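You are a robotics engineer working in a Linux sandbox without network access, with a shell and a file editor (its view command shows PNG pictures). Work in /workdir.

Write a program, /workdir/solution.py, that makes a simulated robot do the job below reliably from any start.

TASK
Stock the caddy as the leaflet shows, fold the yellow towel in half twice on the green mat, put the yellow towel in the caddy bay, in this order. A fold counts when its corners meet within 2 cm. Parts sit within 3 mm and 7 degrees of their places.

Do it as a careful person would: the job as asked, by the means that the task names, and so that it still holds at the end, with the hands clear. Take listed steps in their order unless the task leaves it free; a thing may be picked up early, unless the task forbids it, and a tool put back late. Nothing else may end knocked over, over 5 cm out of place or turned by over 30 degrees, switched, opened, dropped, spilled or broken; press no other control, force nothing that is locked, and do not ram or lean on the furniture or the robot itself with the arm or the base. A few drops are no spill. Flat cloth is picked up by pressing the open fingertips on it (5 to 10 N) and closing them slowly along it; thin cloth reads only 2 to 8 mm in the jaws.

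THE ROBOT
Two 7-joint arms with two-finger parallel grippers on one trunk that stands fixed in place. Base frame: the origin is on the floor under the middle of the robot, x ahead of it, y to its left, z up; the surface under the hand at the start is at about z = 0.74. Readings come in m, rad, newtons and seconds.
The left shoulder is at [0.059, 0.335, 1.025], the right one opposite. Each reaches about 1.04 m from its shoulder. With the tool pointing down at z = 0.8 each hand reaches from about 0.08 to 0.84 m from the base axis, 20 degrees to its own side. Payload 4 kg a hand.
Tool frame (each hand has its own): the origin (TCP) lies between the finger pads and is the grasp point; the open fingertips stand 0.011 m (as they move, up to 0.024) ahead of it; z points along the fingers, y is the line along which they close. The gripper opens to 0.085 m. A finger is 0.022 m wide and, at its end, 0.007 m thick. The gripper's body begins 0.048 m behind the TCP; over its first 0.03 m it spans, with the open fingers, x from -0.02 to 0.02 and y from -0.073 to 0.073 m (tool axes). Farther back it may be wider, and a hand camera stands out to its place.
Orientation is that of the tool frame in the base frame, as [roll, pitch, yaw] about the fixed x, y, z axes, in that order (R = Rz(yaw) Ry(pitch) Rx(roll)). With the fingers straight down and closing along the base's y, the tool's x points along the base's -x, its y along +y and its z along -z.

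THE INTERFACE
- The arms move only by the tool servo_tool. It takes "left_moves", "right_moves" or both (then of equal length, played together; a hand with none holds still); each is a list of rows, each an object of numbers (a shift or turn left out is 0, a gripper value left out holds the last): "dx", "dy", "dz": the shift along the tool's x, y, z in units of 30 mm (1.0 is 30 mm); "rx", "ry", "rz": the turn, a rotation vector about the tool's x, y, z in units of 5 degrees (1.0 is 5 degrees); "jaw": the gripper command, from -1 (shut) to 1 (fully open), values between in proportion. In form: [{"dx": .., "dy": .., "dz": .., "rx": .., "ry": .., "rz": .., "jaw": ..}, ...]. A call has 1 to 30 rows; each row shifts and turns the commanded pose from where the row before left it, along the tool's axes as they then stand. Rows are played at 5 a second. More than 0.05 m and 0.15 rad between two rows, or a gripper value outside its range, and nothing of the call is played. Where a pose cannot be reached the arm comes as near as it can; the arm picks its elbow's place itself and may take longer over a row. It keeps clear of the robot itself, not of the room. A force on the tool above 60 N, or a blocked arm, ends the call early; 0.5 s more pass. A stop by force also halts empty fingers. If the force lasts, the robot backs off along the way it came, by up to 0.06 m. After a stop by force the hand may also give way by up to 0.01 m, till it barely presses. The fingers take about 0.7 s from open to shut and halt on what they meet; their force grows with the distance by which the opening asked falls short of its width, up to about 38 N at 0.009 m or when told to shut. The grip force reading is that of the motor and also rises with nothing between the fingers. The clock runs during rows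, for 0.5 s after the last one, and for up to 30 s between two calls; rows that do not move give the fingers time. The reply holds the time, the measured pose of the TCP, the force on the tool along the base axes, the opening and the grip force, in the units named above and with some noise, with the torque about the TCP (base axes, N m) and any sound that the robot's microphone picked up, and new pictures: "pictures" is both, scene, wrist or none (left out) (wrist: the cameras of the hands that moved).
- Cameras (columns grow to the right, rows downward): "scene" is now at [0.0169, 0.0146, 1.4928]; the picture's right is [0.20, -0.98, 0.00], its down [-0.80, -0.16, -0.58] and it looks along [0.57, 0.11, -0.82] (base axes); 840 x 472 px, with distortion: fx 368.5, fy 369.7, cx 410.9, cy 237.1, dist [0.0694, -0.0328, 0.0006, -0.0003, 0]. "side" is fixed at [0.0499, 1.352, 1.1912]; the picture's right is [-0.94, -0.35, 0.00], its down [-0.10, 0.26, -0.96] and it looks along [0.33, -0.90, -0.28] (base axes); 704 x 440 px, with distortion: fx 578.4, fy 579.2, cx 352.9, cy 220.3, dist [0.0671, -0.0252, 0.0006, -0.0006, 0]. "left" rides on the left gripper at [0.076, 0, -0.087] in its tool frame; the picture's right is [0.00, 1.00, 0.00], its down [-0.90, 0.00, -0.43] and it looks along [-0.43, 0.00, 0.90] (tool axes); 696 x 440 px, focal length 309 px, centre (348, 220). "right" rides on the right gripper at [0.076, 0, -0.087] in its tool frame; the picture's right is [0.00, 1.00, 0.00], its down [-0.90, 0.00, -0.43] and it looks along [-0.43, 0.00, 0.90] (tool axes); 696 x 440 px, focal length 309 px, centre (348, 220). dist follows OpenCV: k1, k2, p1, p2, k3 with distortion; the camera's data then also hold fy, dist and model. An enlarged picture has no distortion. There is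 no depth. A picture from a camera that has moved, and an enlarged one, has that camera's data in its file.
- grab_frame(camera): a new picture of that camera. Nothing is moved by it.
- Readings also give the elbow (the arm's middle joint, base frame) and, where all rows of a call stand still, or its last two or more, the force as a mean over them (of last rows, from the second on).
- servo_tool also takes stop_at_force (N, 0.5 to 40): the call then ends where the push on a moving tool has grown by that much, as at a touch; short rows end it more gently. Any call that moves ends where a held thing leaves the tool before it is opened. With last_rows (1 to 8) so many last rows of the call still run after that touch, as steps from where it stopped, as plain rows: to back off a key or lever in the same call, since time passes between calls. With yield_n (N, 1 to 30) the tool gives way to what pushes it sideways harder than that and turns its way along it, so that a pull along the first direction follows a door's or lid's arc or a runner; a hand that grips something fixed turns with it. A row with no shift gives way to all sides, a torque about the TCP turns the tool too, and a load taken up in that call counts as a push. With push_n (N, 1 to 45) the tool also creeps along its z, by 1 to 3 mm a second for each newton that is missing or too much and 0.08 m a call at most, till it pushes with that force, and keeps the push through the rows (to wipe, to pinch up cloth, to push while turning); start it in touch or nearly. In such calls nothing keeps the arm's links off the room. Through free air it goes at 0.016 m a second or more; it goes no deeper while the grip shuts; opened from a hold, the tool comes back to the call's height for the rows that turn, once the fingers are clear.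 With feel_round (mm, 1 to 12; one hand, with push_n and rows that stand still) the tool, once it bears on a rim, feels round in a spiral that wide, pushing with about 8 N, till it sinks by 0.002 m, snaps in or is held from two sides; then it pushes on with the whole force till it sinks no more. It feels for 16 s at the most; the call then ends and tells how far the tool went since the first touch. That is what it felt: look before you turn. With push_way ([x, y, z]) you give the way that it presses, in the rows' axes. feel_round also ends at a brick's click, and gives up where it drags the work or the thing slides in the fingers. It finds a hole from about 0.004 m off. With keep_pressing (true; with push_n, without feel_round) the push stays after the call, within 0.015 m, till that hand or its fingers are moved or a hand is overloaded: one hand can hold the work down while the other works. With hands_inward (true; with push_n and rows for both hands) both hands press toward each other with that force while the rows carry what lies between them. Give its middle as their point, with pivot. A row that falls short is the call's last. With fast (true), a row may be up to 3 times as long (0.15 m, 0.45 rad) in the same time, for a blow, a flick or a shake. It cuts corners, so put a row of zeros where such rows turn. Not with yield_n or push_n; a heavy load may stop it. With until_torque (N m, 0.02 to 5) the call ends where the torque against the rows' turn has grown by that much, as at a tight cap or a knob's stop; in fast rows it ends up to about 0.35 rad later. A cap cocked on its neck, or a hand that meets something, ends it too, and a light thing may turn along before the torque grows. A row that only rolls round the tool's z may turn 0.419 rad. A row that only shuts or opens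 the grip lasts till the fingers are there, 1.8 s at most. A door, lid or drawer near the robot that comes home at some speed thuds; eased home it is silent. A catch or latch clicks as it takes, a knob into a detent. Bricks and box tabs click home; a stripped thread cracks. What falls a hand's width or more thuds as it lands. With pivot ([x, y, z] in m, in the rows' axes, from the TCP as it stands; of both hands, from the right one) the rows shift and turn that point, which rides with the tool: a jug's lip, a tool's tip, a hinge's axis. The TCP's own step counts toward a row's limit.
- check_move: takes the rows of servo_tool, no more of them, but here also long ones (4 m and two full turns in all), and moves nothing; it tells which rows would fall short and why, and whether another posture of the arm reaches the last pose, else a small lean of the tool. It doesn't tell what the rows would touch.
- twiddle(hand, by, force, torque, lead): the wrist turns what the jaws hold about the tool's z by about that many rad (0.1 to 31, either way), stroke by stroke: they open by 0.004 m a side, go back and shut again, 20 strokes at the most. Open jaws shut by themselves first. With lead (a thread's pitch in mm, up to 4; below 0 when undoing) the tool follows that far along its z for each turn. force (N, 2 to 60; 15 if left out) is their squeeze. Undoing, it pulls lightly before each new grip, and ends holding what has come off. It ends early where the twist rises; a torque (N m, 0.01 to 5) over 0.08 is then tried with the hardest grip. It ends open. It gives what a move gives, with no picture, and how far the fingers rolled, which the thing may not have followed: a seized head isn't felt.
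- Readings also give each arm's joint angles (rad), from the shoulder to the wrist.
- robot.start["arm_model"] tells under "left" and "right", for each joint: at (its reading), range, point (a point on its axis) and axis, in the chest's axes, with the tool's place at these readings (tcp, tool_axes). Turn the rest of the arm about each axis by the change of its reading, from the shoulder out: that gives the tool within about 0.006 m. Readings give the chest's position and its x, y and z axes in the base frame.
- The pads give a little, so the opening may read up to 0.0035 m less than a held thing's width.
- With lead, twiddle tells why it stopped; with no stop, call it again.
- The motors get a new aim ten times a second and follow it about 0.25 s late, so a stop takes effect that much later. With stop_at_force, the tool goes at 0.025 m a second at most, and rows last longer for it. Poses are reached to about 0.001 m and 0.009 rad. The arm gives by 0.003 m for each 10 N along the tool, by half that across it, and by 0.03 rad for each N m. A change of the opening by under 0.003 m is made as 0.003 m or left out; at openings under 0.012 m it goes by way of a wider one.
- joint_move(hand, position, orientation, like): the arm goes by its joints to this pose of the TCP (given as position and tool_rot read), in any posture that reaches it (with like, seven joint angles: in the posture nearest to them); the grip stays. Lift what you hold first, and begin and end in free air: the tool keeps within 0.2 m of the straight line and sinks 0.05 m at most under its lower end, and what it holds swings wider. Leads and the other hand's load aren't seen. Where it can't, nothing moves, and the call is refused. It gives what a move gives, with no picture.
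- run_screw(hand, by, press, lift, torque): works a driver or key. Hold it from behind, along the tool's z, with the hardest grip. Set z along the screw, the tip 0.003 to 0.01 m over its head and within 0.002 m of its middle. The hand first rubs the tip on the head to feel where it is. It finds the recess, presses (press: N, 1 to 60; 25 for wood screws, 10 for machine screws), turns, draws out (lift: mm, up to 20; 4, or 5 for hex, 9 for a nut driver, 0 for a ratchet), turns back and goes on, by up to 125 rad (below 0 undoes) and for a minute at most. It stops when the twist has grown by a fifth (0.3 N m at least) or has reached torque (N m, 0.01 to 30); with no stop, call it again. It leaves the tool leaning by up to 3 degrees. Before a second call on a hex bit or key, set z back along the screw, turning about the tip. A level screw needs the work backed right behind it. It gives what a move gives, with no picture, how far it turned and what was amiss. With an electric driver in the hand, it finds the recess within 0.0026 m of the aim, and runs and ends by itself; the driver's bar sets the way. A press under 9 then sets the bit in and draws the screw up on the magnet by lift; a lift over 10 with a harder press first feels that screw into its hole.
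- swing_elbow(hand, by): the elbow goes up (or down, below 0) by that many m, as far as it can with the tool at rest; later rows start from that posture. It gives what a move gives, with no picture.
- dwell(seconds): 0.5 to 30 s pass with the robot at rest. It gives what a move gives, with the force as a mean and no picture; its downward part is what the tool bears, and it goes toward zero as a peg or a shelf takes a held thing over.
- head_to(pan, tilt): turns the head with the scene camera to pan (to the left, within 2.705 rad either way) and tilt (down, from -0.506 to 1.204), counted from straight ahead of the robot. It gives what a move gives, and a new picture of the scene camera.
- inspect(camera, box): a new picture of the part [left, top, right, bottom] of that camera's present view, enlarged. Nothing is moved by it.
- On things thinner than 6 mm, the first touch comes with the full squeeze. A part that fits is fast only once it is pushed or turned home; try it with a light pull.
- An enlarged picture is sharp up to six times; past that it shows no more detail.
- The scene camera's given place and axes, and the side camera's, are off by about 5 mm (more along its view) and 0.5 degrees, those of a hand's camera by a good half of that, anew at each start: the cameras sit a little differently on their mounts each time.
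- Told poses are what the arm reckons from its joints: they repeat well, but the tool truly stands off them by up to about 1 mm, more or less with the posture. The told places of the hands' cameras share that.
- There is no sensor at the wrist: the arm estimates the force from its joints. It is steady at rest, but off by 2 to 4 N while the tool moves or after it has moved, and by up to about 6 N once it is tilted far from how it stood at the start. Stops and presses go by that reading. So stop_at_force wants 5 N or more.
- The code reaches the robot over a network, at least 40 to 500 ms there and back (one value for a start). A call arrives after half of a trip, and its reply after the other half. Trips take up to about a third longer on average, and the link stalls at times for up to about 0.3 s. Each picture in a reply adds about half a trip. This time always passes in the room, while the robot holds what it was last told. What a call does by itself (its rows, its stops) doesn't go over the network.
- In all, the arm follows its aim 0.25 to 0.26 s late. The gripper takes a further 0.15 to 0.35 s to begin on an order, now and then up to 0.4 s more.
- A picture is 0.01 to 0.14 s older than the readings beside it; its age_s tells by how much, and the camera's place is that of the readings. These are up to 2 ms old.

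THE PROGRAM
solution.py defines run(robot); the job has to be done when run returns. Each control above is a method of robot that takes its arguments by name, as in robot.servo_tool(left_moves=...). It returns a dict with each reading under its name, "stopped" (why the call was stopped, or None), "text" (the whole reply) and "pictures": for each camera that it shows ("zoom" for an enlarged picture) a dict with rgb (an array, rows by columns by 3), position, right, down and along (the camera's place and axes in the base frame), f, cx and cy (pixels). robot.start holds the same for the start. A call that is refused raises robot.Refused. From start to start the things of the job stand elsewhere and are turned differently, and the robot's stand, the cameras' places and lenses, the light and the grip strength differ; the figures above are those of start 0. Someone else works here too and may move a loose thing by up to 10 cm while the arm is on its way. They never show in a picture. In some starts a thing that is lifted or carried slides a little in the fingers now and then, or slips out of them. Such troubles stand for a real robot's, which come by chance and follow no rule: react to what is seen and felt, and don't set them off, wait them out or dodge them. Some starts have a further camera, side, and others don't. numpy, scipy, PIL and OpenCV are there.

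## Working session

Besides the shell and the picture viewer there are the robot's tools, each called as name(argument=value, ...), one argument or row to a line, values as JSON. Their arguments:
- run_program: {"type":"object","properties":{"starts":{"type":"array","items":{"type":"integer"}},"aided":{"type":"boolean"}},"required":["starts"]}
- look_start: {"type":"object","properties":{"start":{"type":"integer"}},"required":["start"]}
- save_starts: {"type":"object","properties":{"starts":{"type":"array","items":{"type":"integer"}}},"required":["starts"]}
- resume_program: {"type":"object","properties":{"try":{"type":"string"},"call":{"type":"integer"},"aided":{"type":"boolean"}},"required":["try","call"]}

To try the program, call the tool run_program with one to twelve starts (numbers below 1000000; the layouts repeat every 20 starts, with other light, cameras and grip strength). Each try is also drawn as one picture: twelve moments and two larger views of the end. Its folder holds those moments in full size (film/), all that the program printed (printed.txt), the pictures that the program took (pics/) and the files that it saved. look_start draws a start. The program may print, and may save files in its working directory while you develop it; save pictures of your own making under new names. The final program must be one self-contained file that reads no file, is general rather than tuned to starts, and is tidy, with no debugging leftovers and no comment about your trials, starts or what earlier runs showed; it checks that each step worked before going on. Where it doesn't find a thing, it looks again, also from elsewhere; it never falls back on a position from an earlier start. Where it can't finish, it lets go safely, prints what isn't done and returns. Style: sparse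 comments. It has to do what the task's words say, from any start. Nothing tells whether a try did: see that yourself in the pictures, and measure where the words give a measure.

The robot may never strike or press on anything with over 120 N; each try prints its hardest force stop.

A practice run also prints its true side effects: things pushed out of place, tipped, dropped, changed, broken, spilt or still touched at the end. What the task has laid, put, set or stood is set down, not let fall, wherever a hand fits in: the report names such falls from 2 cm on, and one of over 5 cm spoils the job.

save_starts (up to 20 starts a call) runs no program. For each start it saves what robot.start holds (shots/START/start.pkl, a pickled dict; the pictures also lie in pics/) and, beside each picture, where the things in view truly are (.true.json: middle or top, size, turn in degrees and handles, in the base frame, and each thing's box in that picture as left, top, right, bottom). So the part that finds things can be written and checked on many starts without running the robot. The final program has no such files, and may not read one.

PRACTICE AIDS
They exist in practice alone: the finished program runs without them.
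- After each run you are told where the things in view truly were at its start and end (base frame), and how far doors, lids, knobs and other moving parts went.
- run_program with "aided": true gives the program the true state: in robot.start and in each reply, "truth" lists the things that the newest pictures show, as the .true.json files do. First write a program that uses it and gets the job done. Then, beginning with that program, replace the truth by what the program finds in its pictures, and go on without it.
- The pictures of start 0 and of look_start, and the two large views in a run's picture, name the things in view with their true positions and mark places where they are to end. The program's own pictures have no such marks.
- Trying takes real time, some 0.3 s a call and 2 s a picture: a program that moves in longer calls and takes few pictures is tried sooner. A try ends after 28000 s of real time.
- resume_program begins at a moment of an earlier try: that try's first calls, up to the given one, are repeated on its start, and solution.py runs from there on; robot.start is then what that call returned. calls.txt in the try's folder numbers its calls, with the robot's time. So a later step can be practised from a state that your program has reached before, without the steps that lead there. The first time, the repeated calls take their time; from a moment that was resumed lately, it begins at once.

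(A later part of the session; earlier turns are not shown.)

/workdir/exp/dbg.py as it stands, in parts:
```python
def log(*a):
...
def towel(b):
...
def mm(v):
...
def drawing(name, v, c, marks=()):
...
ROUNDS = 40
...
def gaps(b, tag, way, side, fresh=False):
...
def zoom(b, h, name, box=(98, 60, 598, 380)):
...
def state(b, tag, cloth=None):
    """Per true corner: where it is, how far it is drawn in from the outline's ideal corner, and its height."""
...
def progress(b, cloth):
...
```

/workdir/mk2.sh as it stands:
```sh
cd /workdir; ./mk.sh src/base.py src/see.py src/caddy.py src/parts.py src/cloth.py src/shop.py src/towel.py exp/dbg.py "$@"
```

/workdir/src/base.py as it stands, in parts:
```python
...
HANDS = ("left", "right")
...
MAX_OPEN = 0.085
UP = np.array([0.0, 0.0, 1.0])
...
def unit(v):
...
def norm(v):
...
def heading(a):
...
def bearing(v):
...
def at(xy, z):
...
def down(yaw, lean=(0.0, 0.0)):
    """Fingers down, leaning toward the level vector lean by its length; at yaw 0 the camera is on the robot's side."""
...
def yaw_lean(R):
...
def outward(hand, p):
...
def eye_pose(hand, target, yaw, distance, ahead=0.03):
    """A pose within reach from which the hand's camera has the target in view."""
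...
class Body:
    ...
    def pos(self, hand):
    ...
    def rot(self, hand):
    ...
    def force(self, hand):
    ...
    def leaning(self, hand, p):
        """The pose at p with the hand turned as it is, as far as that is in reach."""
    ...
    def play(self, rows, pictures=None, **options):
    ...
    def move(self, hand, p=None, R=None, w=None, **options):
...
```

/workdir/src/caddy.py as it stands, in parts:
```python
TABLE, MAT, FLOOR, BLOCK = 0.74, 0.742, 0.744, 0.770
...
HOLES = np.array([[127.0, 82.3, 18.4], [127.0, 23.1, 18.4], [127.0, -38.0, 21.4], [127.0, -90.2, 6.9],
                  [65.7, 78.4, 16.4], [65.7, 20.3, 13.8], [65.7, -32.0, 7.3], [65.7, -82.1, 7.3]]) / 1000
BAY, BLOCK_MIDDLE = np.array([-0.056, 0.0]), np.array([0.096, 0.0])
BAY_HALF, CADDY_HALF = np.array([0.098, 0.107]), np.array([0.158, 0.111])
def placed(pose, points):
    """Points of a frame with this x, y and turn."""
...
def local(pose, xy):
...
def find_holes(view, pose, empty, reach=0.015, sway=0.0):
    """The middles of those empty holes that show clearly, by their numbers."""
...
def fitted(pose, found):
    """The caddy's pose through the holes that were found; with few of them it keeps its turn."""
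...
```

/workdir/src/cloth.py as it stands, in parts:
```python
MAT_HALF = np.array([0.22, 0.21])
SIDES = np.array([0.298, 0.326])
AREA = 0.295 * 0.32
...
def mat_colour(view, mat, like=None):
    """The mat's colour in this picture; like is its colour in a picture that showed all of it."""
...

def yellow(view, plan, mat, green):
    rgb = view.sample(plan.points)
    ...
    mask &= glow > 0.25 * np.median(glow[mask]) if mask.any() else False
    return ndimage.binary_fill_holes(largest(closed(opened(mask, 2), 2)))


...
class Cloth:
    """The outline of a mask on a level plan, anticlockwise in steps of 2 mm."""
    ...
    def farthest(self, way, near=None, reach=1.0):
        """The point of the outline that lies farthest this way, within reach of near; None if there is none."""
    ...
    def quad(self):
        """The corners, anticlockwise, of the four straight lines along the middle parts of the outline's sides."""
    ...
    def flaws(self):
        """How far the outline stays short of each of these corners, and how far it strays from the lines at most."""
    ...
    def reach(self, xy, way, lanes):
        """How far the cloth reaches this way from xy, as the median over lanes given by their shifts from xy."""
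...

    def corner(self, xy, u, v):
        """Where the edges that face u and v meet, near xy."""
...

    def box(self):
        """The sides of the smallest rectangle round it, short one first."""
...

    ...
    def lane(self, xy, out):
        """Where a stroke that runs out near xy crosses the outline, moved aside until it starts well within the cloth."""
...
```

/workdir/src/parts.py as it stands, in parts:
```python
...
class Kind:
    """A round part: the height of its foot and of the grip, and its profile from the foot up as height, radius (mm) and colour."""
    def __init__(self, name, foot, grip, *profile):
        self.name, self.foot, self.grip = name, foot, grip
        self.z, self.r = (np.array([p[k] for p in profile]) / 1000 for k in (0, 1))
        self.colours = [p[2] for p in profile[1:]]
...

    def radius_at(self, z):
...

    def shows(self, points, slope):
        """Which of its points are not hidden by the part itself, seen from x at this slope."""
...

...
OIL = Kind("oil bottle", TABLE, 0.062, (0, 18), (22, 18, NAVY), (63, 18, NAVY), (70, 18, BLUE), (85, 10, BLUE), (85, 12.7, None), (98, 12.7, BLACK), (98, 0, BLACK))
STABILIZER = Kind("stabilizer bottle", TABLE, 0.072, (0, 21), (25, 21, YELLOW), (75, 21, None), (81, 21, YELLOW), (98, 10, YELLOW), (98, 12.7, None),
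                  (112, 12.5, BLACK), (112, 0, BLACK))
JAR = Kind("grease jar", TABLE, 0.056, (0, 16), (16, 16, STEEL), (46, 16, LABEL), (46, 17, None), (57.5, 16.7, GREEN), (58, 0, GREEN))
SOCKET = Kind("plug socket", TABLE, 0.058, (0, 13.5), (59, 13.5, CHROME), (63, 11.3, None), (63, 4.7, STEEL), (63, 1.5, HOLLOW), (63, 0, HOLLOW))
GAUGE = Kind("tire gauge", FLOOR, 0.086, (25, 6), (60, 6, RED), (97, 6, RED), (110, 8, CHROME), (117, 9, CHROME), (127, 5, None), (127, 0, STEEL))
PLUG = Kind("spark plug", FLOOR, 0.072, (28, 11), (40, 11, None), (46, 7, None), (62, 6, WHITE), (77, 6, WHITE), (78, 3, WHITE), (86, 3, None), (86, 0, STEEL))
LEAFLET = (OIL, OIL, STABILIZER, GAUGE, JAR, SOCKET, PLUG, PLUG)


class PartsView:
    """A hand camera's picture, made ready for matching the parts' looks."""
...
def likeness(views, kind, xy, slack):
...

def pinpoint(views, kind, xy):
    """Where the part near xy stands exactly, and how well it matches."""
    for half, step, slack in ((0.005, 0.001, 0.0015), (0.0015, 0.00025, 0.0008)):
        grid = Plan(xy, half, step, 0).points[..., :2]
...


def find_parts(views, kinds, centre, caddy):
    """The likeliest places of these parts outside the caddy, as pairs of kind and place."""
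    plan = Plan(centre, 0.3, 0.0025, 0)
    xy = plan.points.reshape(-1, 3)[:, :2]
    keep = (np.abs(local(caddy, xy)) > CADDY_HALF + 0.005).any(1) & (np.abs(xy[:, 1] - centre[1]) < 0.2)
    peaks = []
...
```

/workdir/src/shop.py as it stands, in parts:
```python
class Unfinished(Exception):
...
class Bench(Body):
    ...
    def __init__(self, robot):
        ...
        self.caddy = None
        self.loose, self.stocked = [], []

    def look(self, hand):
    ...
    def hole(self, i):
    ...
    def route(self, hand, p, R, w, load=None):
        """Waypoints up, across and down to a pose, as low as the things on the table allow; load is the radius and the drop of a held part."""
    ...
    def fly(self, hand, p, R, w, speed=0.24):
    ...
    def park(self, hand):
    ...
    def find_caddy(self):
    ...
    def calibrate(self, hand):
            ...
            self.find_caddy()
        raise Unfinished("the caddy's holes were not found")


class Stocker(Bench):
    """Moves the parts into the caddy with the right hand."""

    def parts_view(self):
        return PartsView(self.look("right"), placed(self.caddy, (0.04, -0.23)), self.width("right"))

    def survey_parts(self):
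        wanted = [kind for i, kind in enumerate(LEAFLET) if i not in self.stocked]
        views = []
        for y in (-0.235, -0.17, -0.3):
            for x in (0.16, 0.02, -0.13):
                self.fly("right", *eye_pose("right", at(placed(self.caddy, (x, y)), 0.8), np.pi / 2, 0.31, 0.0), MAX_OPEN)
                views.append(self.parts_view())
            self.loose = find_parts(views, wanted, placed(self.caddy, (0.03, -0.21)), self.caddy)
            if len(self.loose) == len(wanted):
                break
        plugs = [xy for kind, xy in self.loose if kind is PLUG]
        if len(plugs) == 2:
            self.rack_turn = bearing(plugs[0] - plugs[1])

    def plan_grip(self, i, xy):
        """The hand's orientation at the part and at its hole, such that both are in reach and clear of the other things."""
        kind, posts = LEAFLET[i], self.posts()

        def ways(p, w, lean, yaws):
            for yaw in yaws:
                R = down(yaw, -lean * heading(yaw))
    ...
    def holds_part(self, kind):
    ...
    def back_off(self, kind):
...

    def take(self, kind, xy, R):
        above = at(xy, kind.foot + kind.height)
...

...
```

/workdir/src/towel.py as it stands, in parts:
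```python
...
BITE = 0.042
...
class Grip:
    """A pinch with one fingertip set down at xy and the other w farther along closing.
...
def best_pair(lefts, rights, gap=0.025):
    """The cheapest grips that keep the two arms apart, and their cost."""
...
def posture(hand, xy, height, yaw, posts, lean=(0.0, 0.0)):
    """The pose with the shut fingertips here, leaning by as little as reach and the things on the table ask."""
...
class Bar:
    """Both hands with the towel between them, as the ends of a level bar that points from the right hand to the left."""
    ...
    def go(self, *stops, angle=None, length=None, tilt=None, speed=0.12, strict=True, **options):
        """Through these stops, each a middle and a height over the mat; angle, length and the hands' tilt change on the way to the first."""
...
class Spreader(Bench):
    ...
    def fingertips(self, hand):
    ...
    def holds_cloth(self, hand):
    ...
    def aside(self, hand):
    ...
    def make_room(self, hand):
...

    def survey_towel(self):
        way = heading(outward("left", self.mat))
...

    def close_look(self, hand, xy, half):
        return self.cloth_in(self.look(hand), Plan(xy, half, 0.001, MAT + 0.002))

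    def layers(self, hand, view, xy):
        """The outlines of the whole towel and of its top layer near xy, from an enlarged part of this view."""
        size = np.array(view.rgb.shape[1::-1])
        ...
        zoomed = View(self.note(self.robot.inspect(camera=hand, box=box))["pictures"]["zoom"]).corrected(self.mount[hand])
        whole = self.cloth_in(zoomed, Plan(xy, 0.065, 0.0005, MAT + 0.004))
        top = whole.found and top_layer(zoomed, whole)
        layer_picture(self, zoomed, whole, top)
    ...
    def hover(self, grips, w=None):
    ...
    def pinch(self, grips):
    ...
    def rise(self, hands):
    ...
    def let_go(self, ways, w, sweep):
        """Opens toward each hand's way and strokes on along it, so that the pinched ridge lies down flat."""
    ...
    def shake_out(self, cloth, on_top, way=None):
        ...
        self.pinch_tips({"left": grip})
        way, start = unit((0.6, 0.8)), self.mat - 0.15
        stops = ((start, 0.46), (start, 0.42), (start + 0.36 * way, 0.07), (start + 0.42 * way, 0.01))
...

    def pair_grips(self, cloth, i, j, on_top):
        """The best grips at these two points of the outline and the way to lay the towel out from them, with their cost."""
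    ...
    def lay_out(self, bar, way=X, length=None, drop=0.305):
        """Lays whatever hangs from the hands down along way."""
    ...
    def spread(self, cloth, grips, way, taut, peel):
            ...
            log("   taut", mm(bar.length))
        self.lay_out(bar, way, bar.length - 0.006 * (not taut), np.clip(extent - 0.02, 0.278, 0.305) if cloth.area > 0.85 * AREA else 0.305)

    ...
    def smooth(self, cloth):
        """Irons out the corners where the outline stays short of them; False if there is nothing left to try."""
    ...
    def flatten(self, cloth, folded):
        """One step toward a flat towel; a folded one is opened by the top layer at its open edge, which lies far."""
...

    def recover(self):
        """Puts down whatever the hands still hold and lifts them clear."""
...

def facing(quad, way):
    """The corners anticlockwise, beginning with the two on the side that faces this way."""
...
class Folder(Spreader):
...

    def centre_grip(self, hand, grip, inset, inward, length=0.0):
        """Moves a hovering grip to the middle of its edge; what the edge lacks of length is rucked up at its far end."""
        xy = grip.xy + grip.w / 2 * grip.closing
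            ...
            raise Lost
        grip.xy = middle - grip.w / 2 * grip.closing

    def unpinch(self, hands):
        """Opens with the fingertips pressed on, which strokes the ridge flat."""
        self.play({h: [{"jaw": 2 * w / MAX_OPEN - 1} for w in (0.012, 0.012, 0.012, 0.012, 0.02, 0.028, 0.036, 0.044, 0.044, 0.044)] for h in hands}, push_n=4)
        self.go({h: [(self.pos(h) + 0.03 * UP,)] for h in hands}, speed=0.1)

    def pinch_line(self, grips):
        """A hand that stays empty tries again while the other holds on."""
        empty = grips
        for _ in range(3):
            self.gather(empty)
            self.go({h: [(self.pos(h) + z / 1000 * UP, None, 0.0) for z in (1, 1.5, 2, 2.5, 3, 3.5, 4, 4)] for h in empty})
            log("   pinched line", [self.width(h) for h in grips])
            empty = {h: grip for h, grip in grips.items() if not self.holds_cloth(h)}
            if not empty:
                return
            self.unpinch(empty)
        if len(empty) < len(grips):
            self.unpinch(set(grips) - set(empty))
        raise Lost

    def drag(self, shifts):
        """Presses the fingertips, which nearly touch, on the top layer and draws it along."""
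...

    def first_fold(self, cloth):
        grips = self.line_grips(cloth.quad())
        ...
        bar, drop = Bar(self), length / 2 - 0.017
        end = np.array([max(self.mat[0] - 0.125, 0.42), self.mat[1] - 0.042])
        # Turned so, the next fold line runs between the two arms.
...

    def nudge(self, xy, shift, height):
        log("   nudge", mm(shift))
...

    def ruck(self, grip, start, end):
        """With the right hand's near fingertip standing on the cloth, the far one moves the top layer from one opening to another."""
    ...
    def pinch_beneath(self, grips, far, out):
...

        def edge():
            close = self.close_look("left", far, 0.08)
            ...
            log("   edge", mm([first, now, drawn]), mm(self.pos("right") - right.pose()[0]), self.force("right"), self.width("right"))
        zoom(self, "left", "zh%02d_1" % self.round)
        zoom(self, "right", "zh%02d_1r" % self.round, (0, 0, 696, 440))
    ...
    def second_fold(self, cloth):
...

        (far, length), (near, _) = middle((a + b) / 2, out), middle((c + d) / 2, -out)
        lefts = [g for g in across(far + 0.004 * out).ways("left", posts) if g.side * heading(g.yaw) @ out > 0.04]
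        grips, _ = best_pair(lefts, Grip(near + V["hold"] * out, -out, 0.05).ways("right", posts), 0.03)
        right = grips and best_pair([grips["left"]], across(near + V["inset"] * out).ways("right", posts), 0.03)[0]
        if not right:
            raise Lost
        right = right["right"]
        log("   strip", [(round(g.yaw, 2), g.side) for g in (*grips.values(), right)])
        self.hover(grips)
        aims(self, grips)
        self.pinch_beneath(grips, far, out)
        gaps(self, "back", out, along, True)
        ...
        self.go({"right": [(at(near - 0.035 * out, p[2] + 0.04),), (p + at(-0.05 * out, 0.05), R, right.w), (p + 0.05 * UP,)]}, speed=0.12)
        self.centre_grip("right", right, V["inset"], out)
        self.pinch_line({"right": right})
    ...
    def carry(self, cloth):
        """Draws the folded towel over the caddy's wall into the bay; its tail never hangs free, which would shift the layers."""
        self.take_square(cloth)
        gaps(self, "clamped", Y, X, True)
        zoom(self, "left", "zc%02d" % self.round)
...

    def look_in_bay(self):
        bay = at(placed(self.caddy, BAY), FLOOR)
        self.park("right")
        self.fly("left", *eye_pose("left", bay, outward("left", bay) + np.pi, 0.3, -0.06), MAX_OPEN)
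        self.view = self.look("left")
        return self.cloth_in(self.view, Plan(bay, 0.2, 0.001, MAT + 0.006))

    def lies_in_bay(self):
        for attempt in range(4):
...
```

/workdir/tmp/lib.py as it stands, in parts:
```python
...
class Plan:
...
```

```bash
cd /workdir && python3 - <<'E'
p='src/parts.py'; s=open(p).read()
s=s.replace('''        self.name, self.foot, self.grip = name, foot, grip
''','''        self.name, self.foot, self.grip, self.profile = name, foot, grip, profile
''')
s=s.replace('''    def shows(self, points, slope):''','''    def sunk(self):
        """What shows of it when it stands in its hole."""
        rim = max(BLOCK - FLOOR, self.z[0])
        return Kind(self.name, FLOOR, self.grip, (1000 * rim, 1000 * self.radius_at(rim)), *(p for p in self.profile[1:] if p[0] > 1000 * rim))

    def shows(self, points, slope):''')
s=s.replace('''LEAFLET = (OIL, OIL, STABILIZER, GAUGE, JAR, SOCKET, PLUG, PLUG)
''','''LEAFLET = (OIL, OIL, STABILIZER, GAUGE, JAR, SOCKET, PLUG, PLUG)
SUNK = [kind.sunk() for kind in LEAFLET]
''')
s=s.replace('''def pinpoint(views, kind, xy):
    """Where the part near xy stands exactly, and how well it matches."""
    for half, step, slack in ((0.005, 0.001, 0.0015), (0.0015, 0.00025, 0.0008)):''','''def pinpoint(views, kind, xy, reach=0.005):
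    """Where the part near xy stands exactly, and how well it matches."""
    for half, step, slack in ((reach, 0.001, 0.0015), (0.0015, 0.00025, 0.0008)):''')
s=s.replace('''def find_parts(views, kinds, centre, caddy):''','''def find_parts(views, kinds, centre, span, caddy):''')
s=s.replace('''    plan = Plan(centre, 0.3, 0.0025, 0)''','''    plan = Plan(centre, span + 0.1, 0.0025, 0)''')
s=s.replace("(np.abs(xy[:, 1] - centre[1]) < 0.2)","(np.abs(xy[:, 1] - centre[1]) < span)")
open(p,'w').write(s)

p='src/shop.py'; s=open(p).read()
s=s.replace('''        raise Unfinished("the caddy's holes were not found")

''','''        raise Unfinished("the caddy's holes were not found")

    def parts_view(self, hand="right"):
        return PartsView(self.look(hand), placed(self.caddy, (0.04, -0.23)), self.width(hand))

    def sight_caddy(self, hand):
        """Takes the caddy's pose anew from its empty holes and its parts; returns the numbers of the parts that stand in their holes."""
        self.park(HANDS[hand == "left"])
        for _ in range(3):
            block, views = at(placed(self.caddy, BLOCK_MIDDLE), 0.82), []
            for ahead in (0.09, 0.03):
                self.fly(hand, *eye_pose(hand, block, outward(hand, block) + np.pi, 0.2, ahead), MAX_OPEN)
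                views.append(self.parts_view(hand))
            empty = [i for i in range(len(HOLES)) if i not in self.stocked]
            found = find_holes(views[0].view, self.caddy, empty, 0.02, 0.08) if empty else {}
            matches = {i: pinpoint(views, SUNK[i], self.hole(i), 0.018) for i in self.stocked}
            found.update({i: xy for i, (xy, match) in matches.items() if match > 0.08})
            if len(found) >= 4:
                pose = fitted(self.caddy, found)
                agree = [i for i, xy in found.items() if norm(xy - placed(pose, HOLES[i, :2])) < 0.004]
                log("   caddy", mm(pose - self.caddy), {i: (mm(xy - placed(pose, HOLES[i, :2])), int(100 * m)) for i, (xy, m) in matches.items()})
                if len(agree) >= 4:
                    self.caddy = pose
                    return [i for i in agree if i in self.stocked]
            self.park(hand)
            self.find_caddy()
        raise Unfinished("the caddy was not found again")

''')
s=s.replace('''    def parts_view(self):
        return PartsView(self.look("right"), placed(self.caddy, (0.04, -0.23)), self.width("right"))

    def survey_parts(self):
        wanted = [kind for i, kind in enumerate(LEAFLET) if i not in self.stocked]
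        views = []
        for y in (-0.235, -0.17, -0.3):
''','''    def survey_parts(self, passes=1):
        """Looks along the right of the caddy at least so many times, and again while parts are missing."""
        wanted = [kind for i, kind in enumerate(LEAFLET) if i not in self.stocked]
        views = []
        for k, y in enumerate((-0.235, -0.17, -0.33), 1):
''')
s=s.replace('''placed(self.caddy, (0.03, -0.21)), self.caddy)
            if len(self.loose) == len(wanted):''','''placed(self.caddy, (0.03, -0.21)), 0.17 + 0.04 * k, self.caddy)
            if len(self.loose) == len(wanted) and k >= passes:''')
a=s.index("    def take(self, kind, xy, R):")
s=s[:a]+'''    def set_down(self, kind, xy):
        """Lowers whatever is still in the hand till it stands, and lets go."""
        if self.width("right") > 0.004:
            self.move("right", at(xy, kind.foot + kind.grip), speed=0.025, stop_at_force=6)
        self.back_off(kind)

    def take(self, kind, xy, R):
        """Where the part stood, if it is now in the hand."""
        self.fly("right", *eye_pose("right", at(xy, kind.foot + kind.height), yaw_lean(R)[0], 0.09, 0.07), 0.07)
        views = [self.parts_view()]
        xy, match = pinpoint(views, kind, xy)
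        log("   top", kind.name, mm(xy), "%.2f" % match)
        w = kind.freed + 0.008
        self.fly("right", at(xy, kind.foot + kind.grip) - 0.075 * R[:, 2], R, max(w, 0.05), speed=0.15)
        views.append(self.parts_view())
        xy, match = pinpoint(views, kind, xy)
        last = likeness(views[1:], kind, xy[None], 0.0015)[0]
        log("   near", (1000 * xy).round(1), "%.2f %.2f" % (match, last))
        if match < 0.07 or last < 0.03:
            return None
        p = at(xy, kind.foot + kind.grip)
        self.go({"right": [(p - 0.06 * R[:, 2], R, w), (None,), (p,)]}, speed=0.1)
        if norm(self.pos("right") - p) < 0.003:
            self.move("right", w=0.0)
        log("   shut", self.width("right"), self.force("right"), mm(self.pos("right") - p))
        if not self.holds_part(kind):
            return self.back_off(kind)
        self.move("right", p + 0.035 * UP, speed=0.05)
        log("   up", self.width("right"))
        return xy if self.holds_part(kind) else self.set_down(kind, xy)

    def bring(self, kind, xy, foot, R):
        self.go({"right": self.route("right", at(xy, foot + kind.grip), R, kind.held, (kind.radius, kind.grip + 0.008))}, speed=0.15)

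    def sight_holes(self):
        """Updates the caddy's pose from the holes that the right hand's camera sees; False if they aren't there."""
        empty = [i for i in range(len(HOLES)) if i not in self.stocked]
        found = find_holes(self.look("right"), self.caddy, empty, 0.008)
        log("   holes", {j: (1000 * (xy - self.hole(j))).round(1).tolist() for j, xy in found.items()})
        if found:
            self.caddy = fitted(self.caddy, found)
        return bool(found)

    def put(self, i, R):
        kind = LEAFLET[i]
        over = lambda foot: at(self.hole(i), foot + kind.grip)
        lack = lambda: self.pos("right")[2] - kind.grip - FLOOR
        self.bring(kind, self.hole(i), BLOCK + 0.022, R)
        for _ in range(3):
            if not self.holds_part(kind):
                break
            if not self.sight_holes():
                self.move("right", *self.leaning("right", over(BLOCK + 0.1)), speed=0.12)
                if not self.sight_holes():
                    break
            self.move("right", over(BLOCK + 0.018), R, speed=0.08)
            self.move("right", over(FLOOR - 0.002), speed=0.025, stop_at_force=7)
            log("   in", mm(self.pos("right") - over(FLOOR)), self.force("right"), self.width("right"))
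            if lack() > 0.012 and self.holds_part(kind):
                self.play({"right": [{"jaw": -1}] * 3}, push_n=8, feel_round=5, push_way=(R.T @ -UP).tolist())
                log("   felt", mm(self.pos("right") - over(FLOOR)))
            if lack() < 0.022:
                self.back_off(kind)
                return True
            self.move("right", self.pos("right") + 0.02 * UP, speed=0.05)
        return False

    def stands_in_hole(self, i):
        xy, match = pinpoint([self.parts_view()], SUNK[i], self.hole(i))
        log("   stands", (1000 * (xy - self.hole(i))).round(1), "%.2f" % match)
        return match > 0.06 and norm(xy - self.hole(i)) < 0.004 or i in self.sight_caddy("right")

    def move_part(self, i, xy):
        kind = LEAFLET[i]
        others = [(k, p) for k, p in self.loose if p is not xy]
        everything, self.loose = self.loose, others
        take, put = self.plan_grip(i, xy)
        log("==", i, kind.name, self.state["clock"], [np.degrees([yaw_lean(R)[0], norm(yaw_lean(R)[1])]).round().tolist() for R in (take, put)])
        self.loose = everything
        xy = self.take(kind, xy, take)
        if xy is None:
            return False
        self.loose, self.in_hand = others, (kind, xy, take)
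        if not self.put(i, put):
            self.put_back()
            self.loose = everything
            self.sight_caddy("right")
            return False
        self.in_hand = None
        self.stocked.append(i)
        if not self.stands_in_hole(i):
            self.stocked.pop()
        return i in self.stocked

    def put_back(self):
        (kind, xy, R), self.in_hand = self.in_hand, None
        if self.width("right") > 0.004:
            self.bring(kind, xy, kind.foot + 0.055, R)
        self.set_down(kind, xy)

    def stock(self):
        self.rack_turn = np.pi / 2
        self.survey_parts()
        log("loose", [(k.name[:4], mm(xy)) for k, xy in self.loose])
        for i, kind in enumerate(LEAFLET):
            for attempt in range(6):
                places = [xy for k, xy in self.loose if k is kind]
                if places and self.move_part(i, places[0]):
                    break
                self.survey_parts(min(attempt + 1, 3))
            else:
                raise Unfinished("the " + kind.name + " could not be stocked")
'''
s=s.replace("        self.loose, self.stocked = [], []\n","        self.loose, self.stocked, self.in_hand = [], [], None\n")
open(p,'w').write(s)

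p='src/cloth.py'; s=open(p).read()
s=s.replace("def yellow(view, plan, mat, green):","def yellow(view, plan, mat, green, within):")
s=s.replace("largest(closed(opened(mask, 2), 2))","largest(closed(opened(mask, 2), 2) & within)")
a=s.index("    def corner(self, xy, u, v):"); b=s.index("    def box(self):")
s=s[:a]+s[b:]
open(p,'w').write(s)

p='src/towel.py'; s=open(p).read()
def rep(a,b):
    global s
    assert a in s, a
    s=s.replace(a,b)
def cut(a,b,new=''):
    global s
    i=s.index(a); j=s.index(b,i) if b else len(s)
    s=s[:i]+new+s[j:]
cut("    def survey_towel(self):","    def close_look(",'''    def survey_towel(self, middle):
        way = heading(outward("left", middle))
        if min(self.pos(h)[2] for h in HANDS) < 0.9:
            self.rise(HANDS)
        self.go({"left": [(at(middle - 0.125 * way, 1.16), down(bearing(-way), 0.42 * way), MAX_OPEN)], "right": [(*self.aside("right"), 0.04)]}, speed=0.24)
        self.view = self.look("left")
        self.green = mat_colour(self.view, self.mat, self.green)
        return self.cloth_in(self.view, Plan(middle, 0.36, 0.0015, MAT + 0.003))

    def look_in_bay(self):
        bay = at(placed(self.caddy, BAY), FLOOR)
        self.park("right")
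        self.fly("left", *eye_pose("left", bay, outward("left", bay) + np.pi, 0.3, -0.06), MAX_OPEN)
        self.view = self.look("left")
        return self.cloth_in(self.view, Plan(bay, 0.2, 0.001, MAT + 0.006))

    def find_towel(self):
        """Looks in the caddy and round the mat."""
        for shift in (None, (0, 0), (0, 0.2), (0.1, 0), (-0.1, 0)):
            cloth = self.look_in_bay() if shift is None else self.survey_towel(self.mat + shift)
            if cloth.area > 0.1 * AREA:
                return cloth
        raise Unfinished("the towel was not found")

    def cloth_in(self, view, plan, within=True):
        return Cloth(yellow(view, plan, self.mat, mat_colour(view, self.mat, self.green), within), plan)

''')
rep('''    def layers(self, hand, view, xy):
        """The outlines of the whole towel and of its top layer near xy, from an enlarged part of this view."""''','''    def layers(self, hand, view, xy, across=(0, 0)):
        """The outlines of the whole towel and of its top layer near xy, from an enlarged part of this view; across narrows it to a lane."""''')
rep('''        whole = self.cloth_in(zoomed, Plan(xy, 0.065, 0.0005, MAT + 0.004))
''','''        plan = Plan(xy, 0.065, 0.0005, MAT + 0.004)
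        whole = self.cloth_in(zoomed, plan, np.abs((plan.points[..., :2] - xy) @ across) < 0.019)
''')
cut('''        way, start = unit((0.6, 0.8)), self.mat - 0.15''',"    def pair_grips(",'''        self.trail("left")

    def trail(self, hand):
        """Lifts what this hand holds and draws it down across the mat."""
        way, end = (unit((0.6, 0.8)), self.mat + (0.1, 0.186)) if hand == "left" else (-X, self.mat - (0.19, 0.06))
        posts, now = self.posts(), self.fingertips(hand)
        lift = [posture(hand, now, max(height, now[2] - MAT), yaw_lean(self.rot(hand))[0], posts) for height in (0.15, 0.4)]
        yaw = bearing(way) + np.pi / 2 if hand == "left" else -np.pi / 2
        path = [posture(hand, end - back * way, height, yaw, posts) for back, height in ((0.42, 0.46), (0.42, 0.42), (0.06, 0.07), (0, 0.01))]
        self.go({hand: lift + path[:1]})
        self.go({hand: path[1:]}, speed=0.12)
        self.let_go({hand: way}, 0.03, 0.02)

    def fetch(self, cloth):
        """Brings the towel back to the mat by a pinch in its midst."""
        spots, posts = cloth.plan.points[cloth.depth > 0.4 * cloth.depth.max()][::60, :2], self.posts()
        for xy in sorted(spots, key=lambda xy: norm(xy - cloth.centre) + self.dice.normal(0, 0.01)):
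            ways = [way for closing in (X, Y) for way in Grip(xy - BITE / 2 * closing, closing, BITE).ways("left", posts)]
            if ways:
                grips = {"left": min(ways, key=lambda way: way.cost)}
                self.park("right")
                self.hover(grips)
                self.pinch(grips)
                return self.trail("left")
        raise Unfinished("the towel is out of reach")

''')
rep('''        self.lay_out(bar, way, bar.length - 0.006 * (not taut), np.clip(extent - 0.02, 0.278, 0.305) if cloth.area > 0.85 * AREA else 0.305)''',
'''        if cloth.area < 0.85 * AREA:
            extent = SIDES[int(not 0.298 < bar.length < 0.325)]
        self.lay_out(bar, way, bar.length - 0.006 * (not taut), np.clip(extent - 0.02, 0.278, 0.305))''')
cut("    def recover(self):","def facing(",'''    def unpinch(self, hands):
        """Opens with the fingertips pressed on, which strokes the ridge flat."""
        self.play({h: [{"jaw": 2 * w / MAX_OPEN - 1} for w in (0.012, 0.012, 0.012, 0.012, 0.02, 0.028, 0.036, 0.044, 0.044, 0.044)] for h in hands}, push_n=4)
        self.go({h: [(self.pos(h) + 0.03 * UP,)] for h in hands}, speed=0.1)

    def recover(self):
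        """Puts down whatever the hands still hold and lifts them clear."""
        held = [h for h in HANDS if self.holds_cloth(h)]
        if held and max(self.fingertips(h)[2] for h in held) < MAT + 0.02:
            self.unpinch(held)
        elif len(held) == 2:
            self.lay_out(Bar(self))
        elif held:
            self.make_room(held[0])
            self.trail(held[0])
        self.rise([h for h in HANDS if self.pos(h)[2] < 0.95] or HANDS)


''')
i=s.rindex("    def unpinch(self, hands):"); j=s.index("    def pinch_line("); s=s[:i]+s[j:]
cut("    def drag(self, shifts):","    def first_fold(")
rep("self.mat[1] - 0.042])","self.mat[1] - 0.036])")
rep('''    def centre_grip(self, hand, grip, inset, inward, length=0.0):
        """Moves a hovering grip to the middle of its edge; what the edge lacks of length is rucked up at its far end."""''','''    def centre_grip(self, hand, grip, inset, inward, length=0.0, shift=0.0):
        """Moves a hovering grip to the middle of its edge; what the edge lacks of length is rucked up at its far end."""''')
rep("        grip.xy = middle - grip.w / 2 * grip.closing\n","        grip.xy = middle + (shift - grip.w / 2) * grip.closing\n")
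cut("    def nudge(self, xy, shift, height):","    def ruck(",'''    def scatter(self, corner, u, v):
        """How far apart the layers' corners show, at a corner of the outline whose sides face u and v."""
        way = unit(u + v)
        whole, top = self.layers("left", self.view, corner - 0.03 * way)
        tips = [whole.farthest(unit(way + k * (u - v))) for k in (0.35, 0, -0.35)]
        inset = sum(a * bare(whole, top, tips[1], a, np.outer(np.linspace(0.02, 0.05, 7), -b), 70) for a, b in ((u, v), (v, u)))
        points = np.array(tips + [min(top.farthest(way) + 0.002 * way, tips[1] - inset, key=lambda p: p @ way) + 0.002 * way])
        log("   scatter", mm(np.linalg.norm(points[:, None] - points, axis=-1).max()), "top", mm((points[3] - tips[1]) @ np.c_[u, v]), "tips", mm(norm(tips[0] - tips[2])), "tip", mm((tips[1] - corner) @ np.c_[u, v]))
        return max(np.linalg.norm(points[:, None] - points, axis=-1).max(), norm(corner - tips[1]) - 0.005)

    def is_halved(self, cloth):
        a, b, c, d = facing(cloth.quad(), X)
        out, slack = unit(a + b - c - d), self.slack()
        return all(self.scatter(p, out, unit(p - q)) < 0.0135 + slack for p, q in ((a, b), (b, a)))

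    def is_quartered(self, cloth, limit):
        """The corners lie far and to the left; where the upper half hides the lower one's, the outline is too deep or too wide."""
        a, b, c, d = facing(cloth.quad(), Y)
        out, side = unit(a + b - c - d), unit(a + d - b - c)
        if cloth.box()[0] < 0.14 or cloth.box()[1] > 0.2:
            return False
        span = lambda way, lanes: sum(cloth.reach(cloth.centre, s * way, lanes) for s in (1, -1))
        lanes = np.linspace(0.04, 0.06, 5)
        flare = span(side, np.outer(lanes, out)) - span(side, np.outer(lanes, -out))
        excess = span(out, np.outer(lanes, side)) - self.depth - 0.005
        log("   square", mm(cloth.box()), "flare", mm(flare), "excess", mm(excess), "near", mm(span(out, np.outer(lanes, -side)) - self.depth - 0.005))
        return max(self.scatter(a, out, side), flare + 0.003, 2 * abs(excess)) < limit + self.slack()

''')
cut('''        def edge():''','''        zoom(self, "left", "zh%02d_1"''','''        def edge_and_strip():
            whole, top = self.layers("left", view, far - 0.02 * out, along)
            lanes = np.outer(np.linspace(-0.01, 0.01, 5), along)
            return whole.reach(far - 0.04 * out, out, lanes) - 0.04, bare(whole, top, far - 0.04 * out, out, lanes, 50)

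        self.go({"left": [(left.pose()[0] + 0.03 * UP,)], "right": [(right.pose()[0] + 0.009 * UP,)]}, speed=0.1)
        self.go({"right": [(None,)] * 5}, push_n=7)
        view, drawn, most = self.look("left"), 0.0, right.w - 0.018
        first, strip = now, _ = edge_and_strip()
        log("   edge", mm([first, strip]))
        while drawn < most - 0.003 and (V["bare"] + first - now - drawn > 0.002 or strip < 0.005):
            more = min(max(V["bare"] + first - now - drawn, 0.006), most - drawn)
            self.ruck(right, right.w - drawn, right.w - drawn - more)
            drawn, (now, strip) = drawn + more, edge_and_strip()
            log("   edge", mm([now, strip, drawn]), mm(self.pos("right") - right.pose()[0]), self.force("right"), self.width("right"))
''')
cut('''        (far, length), (near, _) = middle(''','''        right = right["right"]''','''        (far, length), (near, _) = middle((a + b) / 2, out), middle((c + d) / 2, -out)
        # Carrying draws the upper half back, so it is left a little longer.
        far, hold = far - V["over"] * along, np.clip(norm(far - near) - 0.1, 0.054, 0.068)
        lefts = [g for g in across(far + 0.004 * out).ways("left", posts) if g.side * heading(g.yaw) @ out > 0.04]
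        rights = Grip(near + hold * out, -out, min(hold - 0.012, 0.05)).ways("right", posts)
        grips = best_pair(lefts, rights, 0.03)[0] or best_pair(lefts, rights, 0.02)[0]
        right = grips and best_pair([grips["left"]], across(near + V["inset"] * out).ways("right", posts), 0.03)[0]
        if not right:
            log("NO GRIPS")
            raise Lost
''')
rep('''self.centre_grip("right", right, V["inset"], out)''','''self.centre_grip("right", right, V["inset"], out, shift=-V["over"])''')
cut("    def look_in_bay(self):\n        bay = at(placed(self.caddy, BAY), FLOOR)\n        self.park(\"right\")\n        self.fly(\"left\", *eye_pose(\"left\", bay, outward(\"left\", bay) + np.pi, 0.3, -0.06), MAX_OPEN)\n        self.view = self.look(\"left\")\n        return self.cloth_in(self.view, Plan(bay, 0.2, 0.001, MAT + 0.006))\n\n    def lies_in_bay",None,'''    def lies_in_bay(self, cloth):
        drawing("it%02db" % self.round, self.view, cloth)
        gaps(self, "in bay", Y, X)
        return (np.abs(local(self.caddy, cloth.rim) - BAY) < BAY_HALF + 0.004).all() and self.is_quartered(cloth, 0.019)

    def slack(self):
        return min(0.001 * max(self.unfoldings - 2, 0), 0.005)

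    def is_flat(self, cloth):
        short, stray = cloth.flaws()
        ease = min(0.0005 * max(self.flips - 4, 0), 0.003)
        return cloth.area > (0.985 - 3 * ease) * AREA and short.max() < 0.0095 + ease and stray < 0.013 + ease

    def next_step(self, cloth):
        """Takes the towel on the mat one step further from what it looks like now."""
        width, length = cloth.box()
        if self.folds == 1 and not (0.145 < width < 0.19 and 0.285 < length < 0.36):
            self.folds = 0
        self.tries += 1
        if self.tries < 4 and (self.is_flat, self.is_halved, lambda c: self.is_quartered(c, 0.017))[self.folds](cloth):
            (self.first_fold, self.second_fold, self.carry)[self.folds](cloth)
            self.folds, self.flips, self.tries = min(self.folds + 1, 2), 0, self.tries * (self.folds == 2)
            return
        folds, self.folds, self.tries = self.folds, 0, 0
        self.unfoldings += folds > 0
        if folds or cloth.area < 0.92 * AREA or not self.smooth(cloth):
            self.flatten(cloth, folds)

    def fold(self):
        self.dice, self.let_go_at, self.laid, self.ironed, self.green = np.random.default_rng(0), [], X, [], None
        self.folds = self.flips = self.tries = self.unfoldings = 0
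        for self.round in range(ROUNDS):
            try:
                cloth = self.survey_towel(self.mat)
                if cloth.area > 0.1 * AREA and (np.abs(cloth.centre - self.mat) < MAT_HALF + 0.02).all():
                    if progress(self, cloth):
                        return
                    self.next_step(cloth)
                    continue
                cloth = self.find_towel()
                if self.folds == 2 and self.lies_in_bay(cloth):
                    return
                self.unfoldings, self.folds, self.tries = self.unfoldings + (self.folds > 0), 0, 0
                self.fetch(cloth)
            except Lost:
                self.recover()
        raise Unfinished("the towel would not fold")
''')
rep('''        self.take_square(cloth)
        gaps(self, "clamped"''','''        self.sight_caddy("left")
        self.take_square(self.survey_towel(self.mat))
        gaps(self, "clamped"''')
open(p,'w').write(s)
E
grep -n "survey_towel()" src/*.py exp/dbg.py; grep -n "def look_in_bay\|def unpinch" src/towel.py
```

```text
exp/dbg.py:153:    cloth = cloth or b.survey_towel()
166:    def look_in_bay(self):
409:    def unpinch(self, hands):
```

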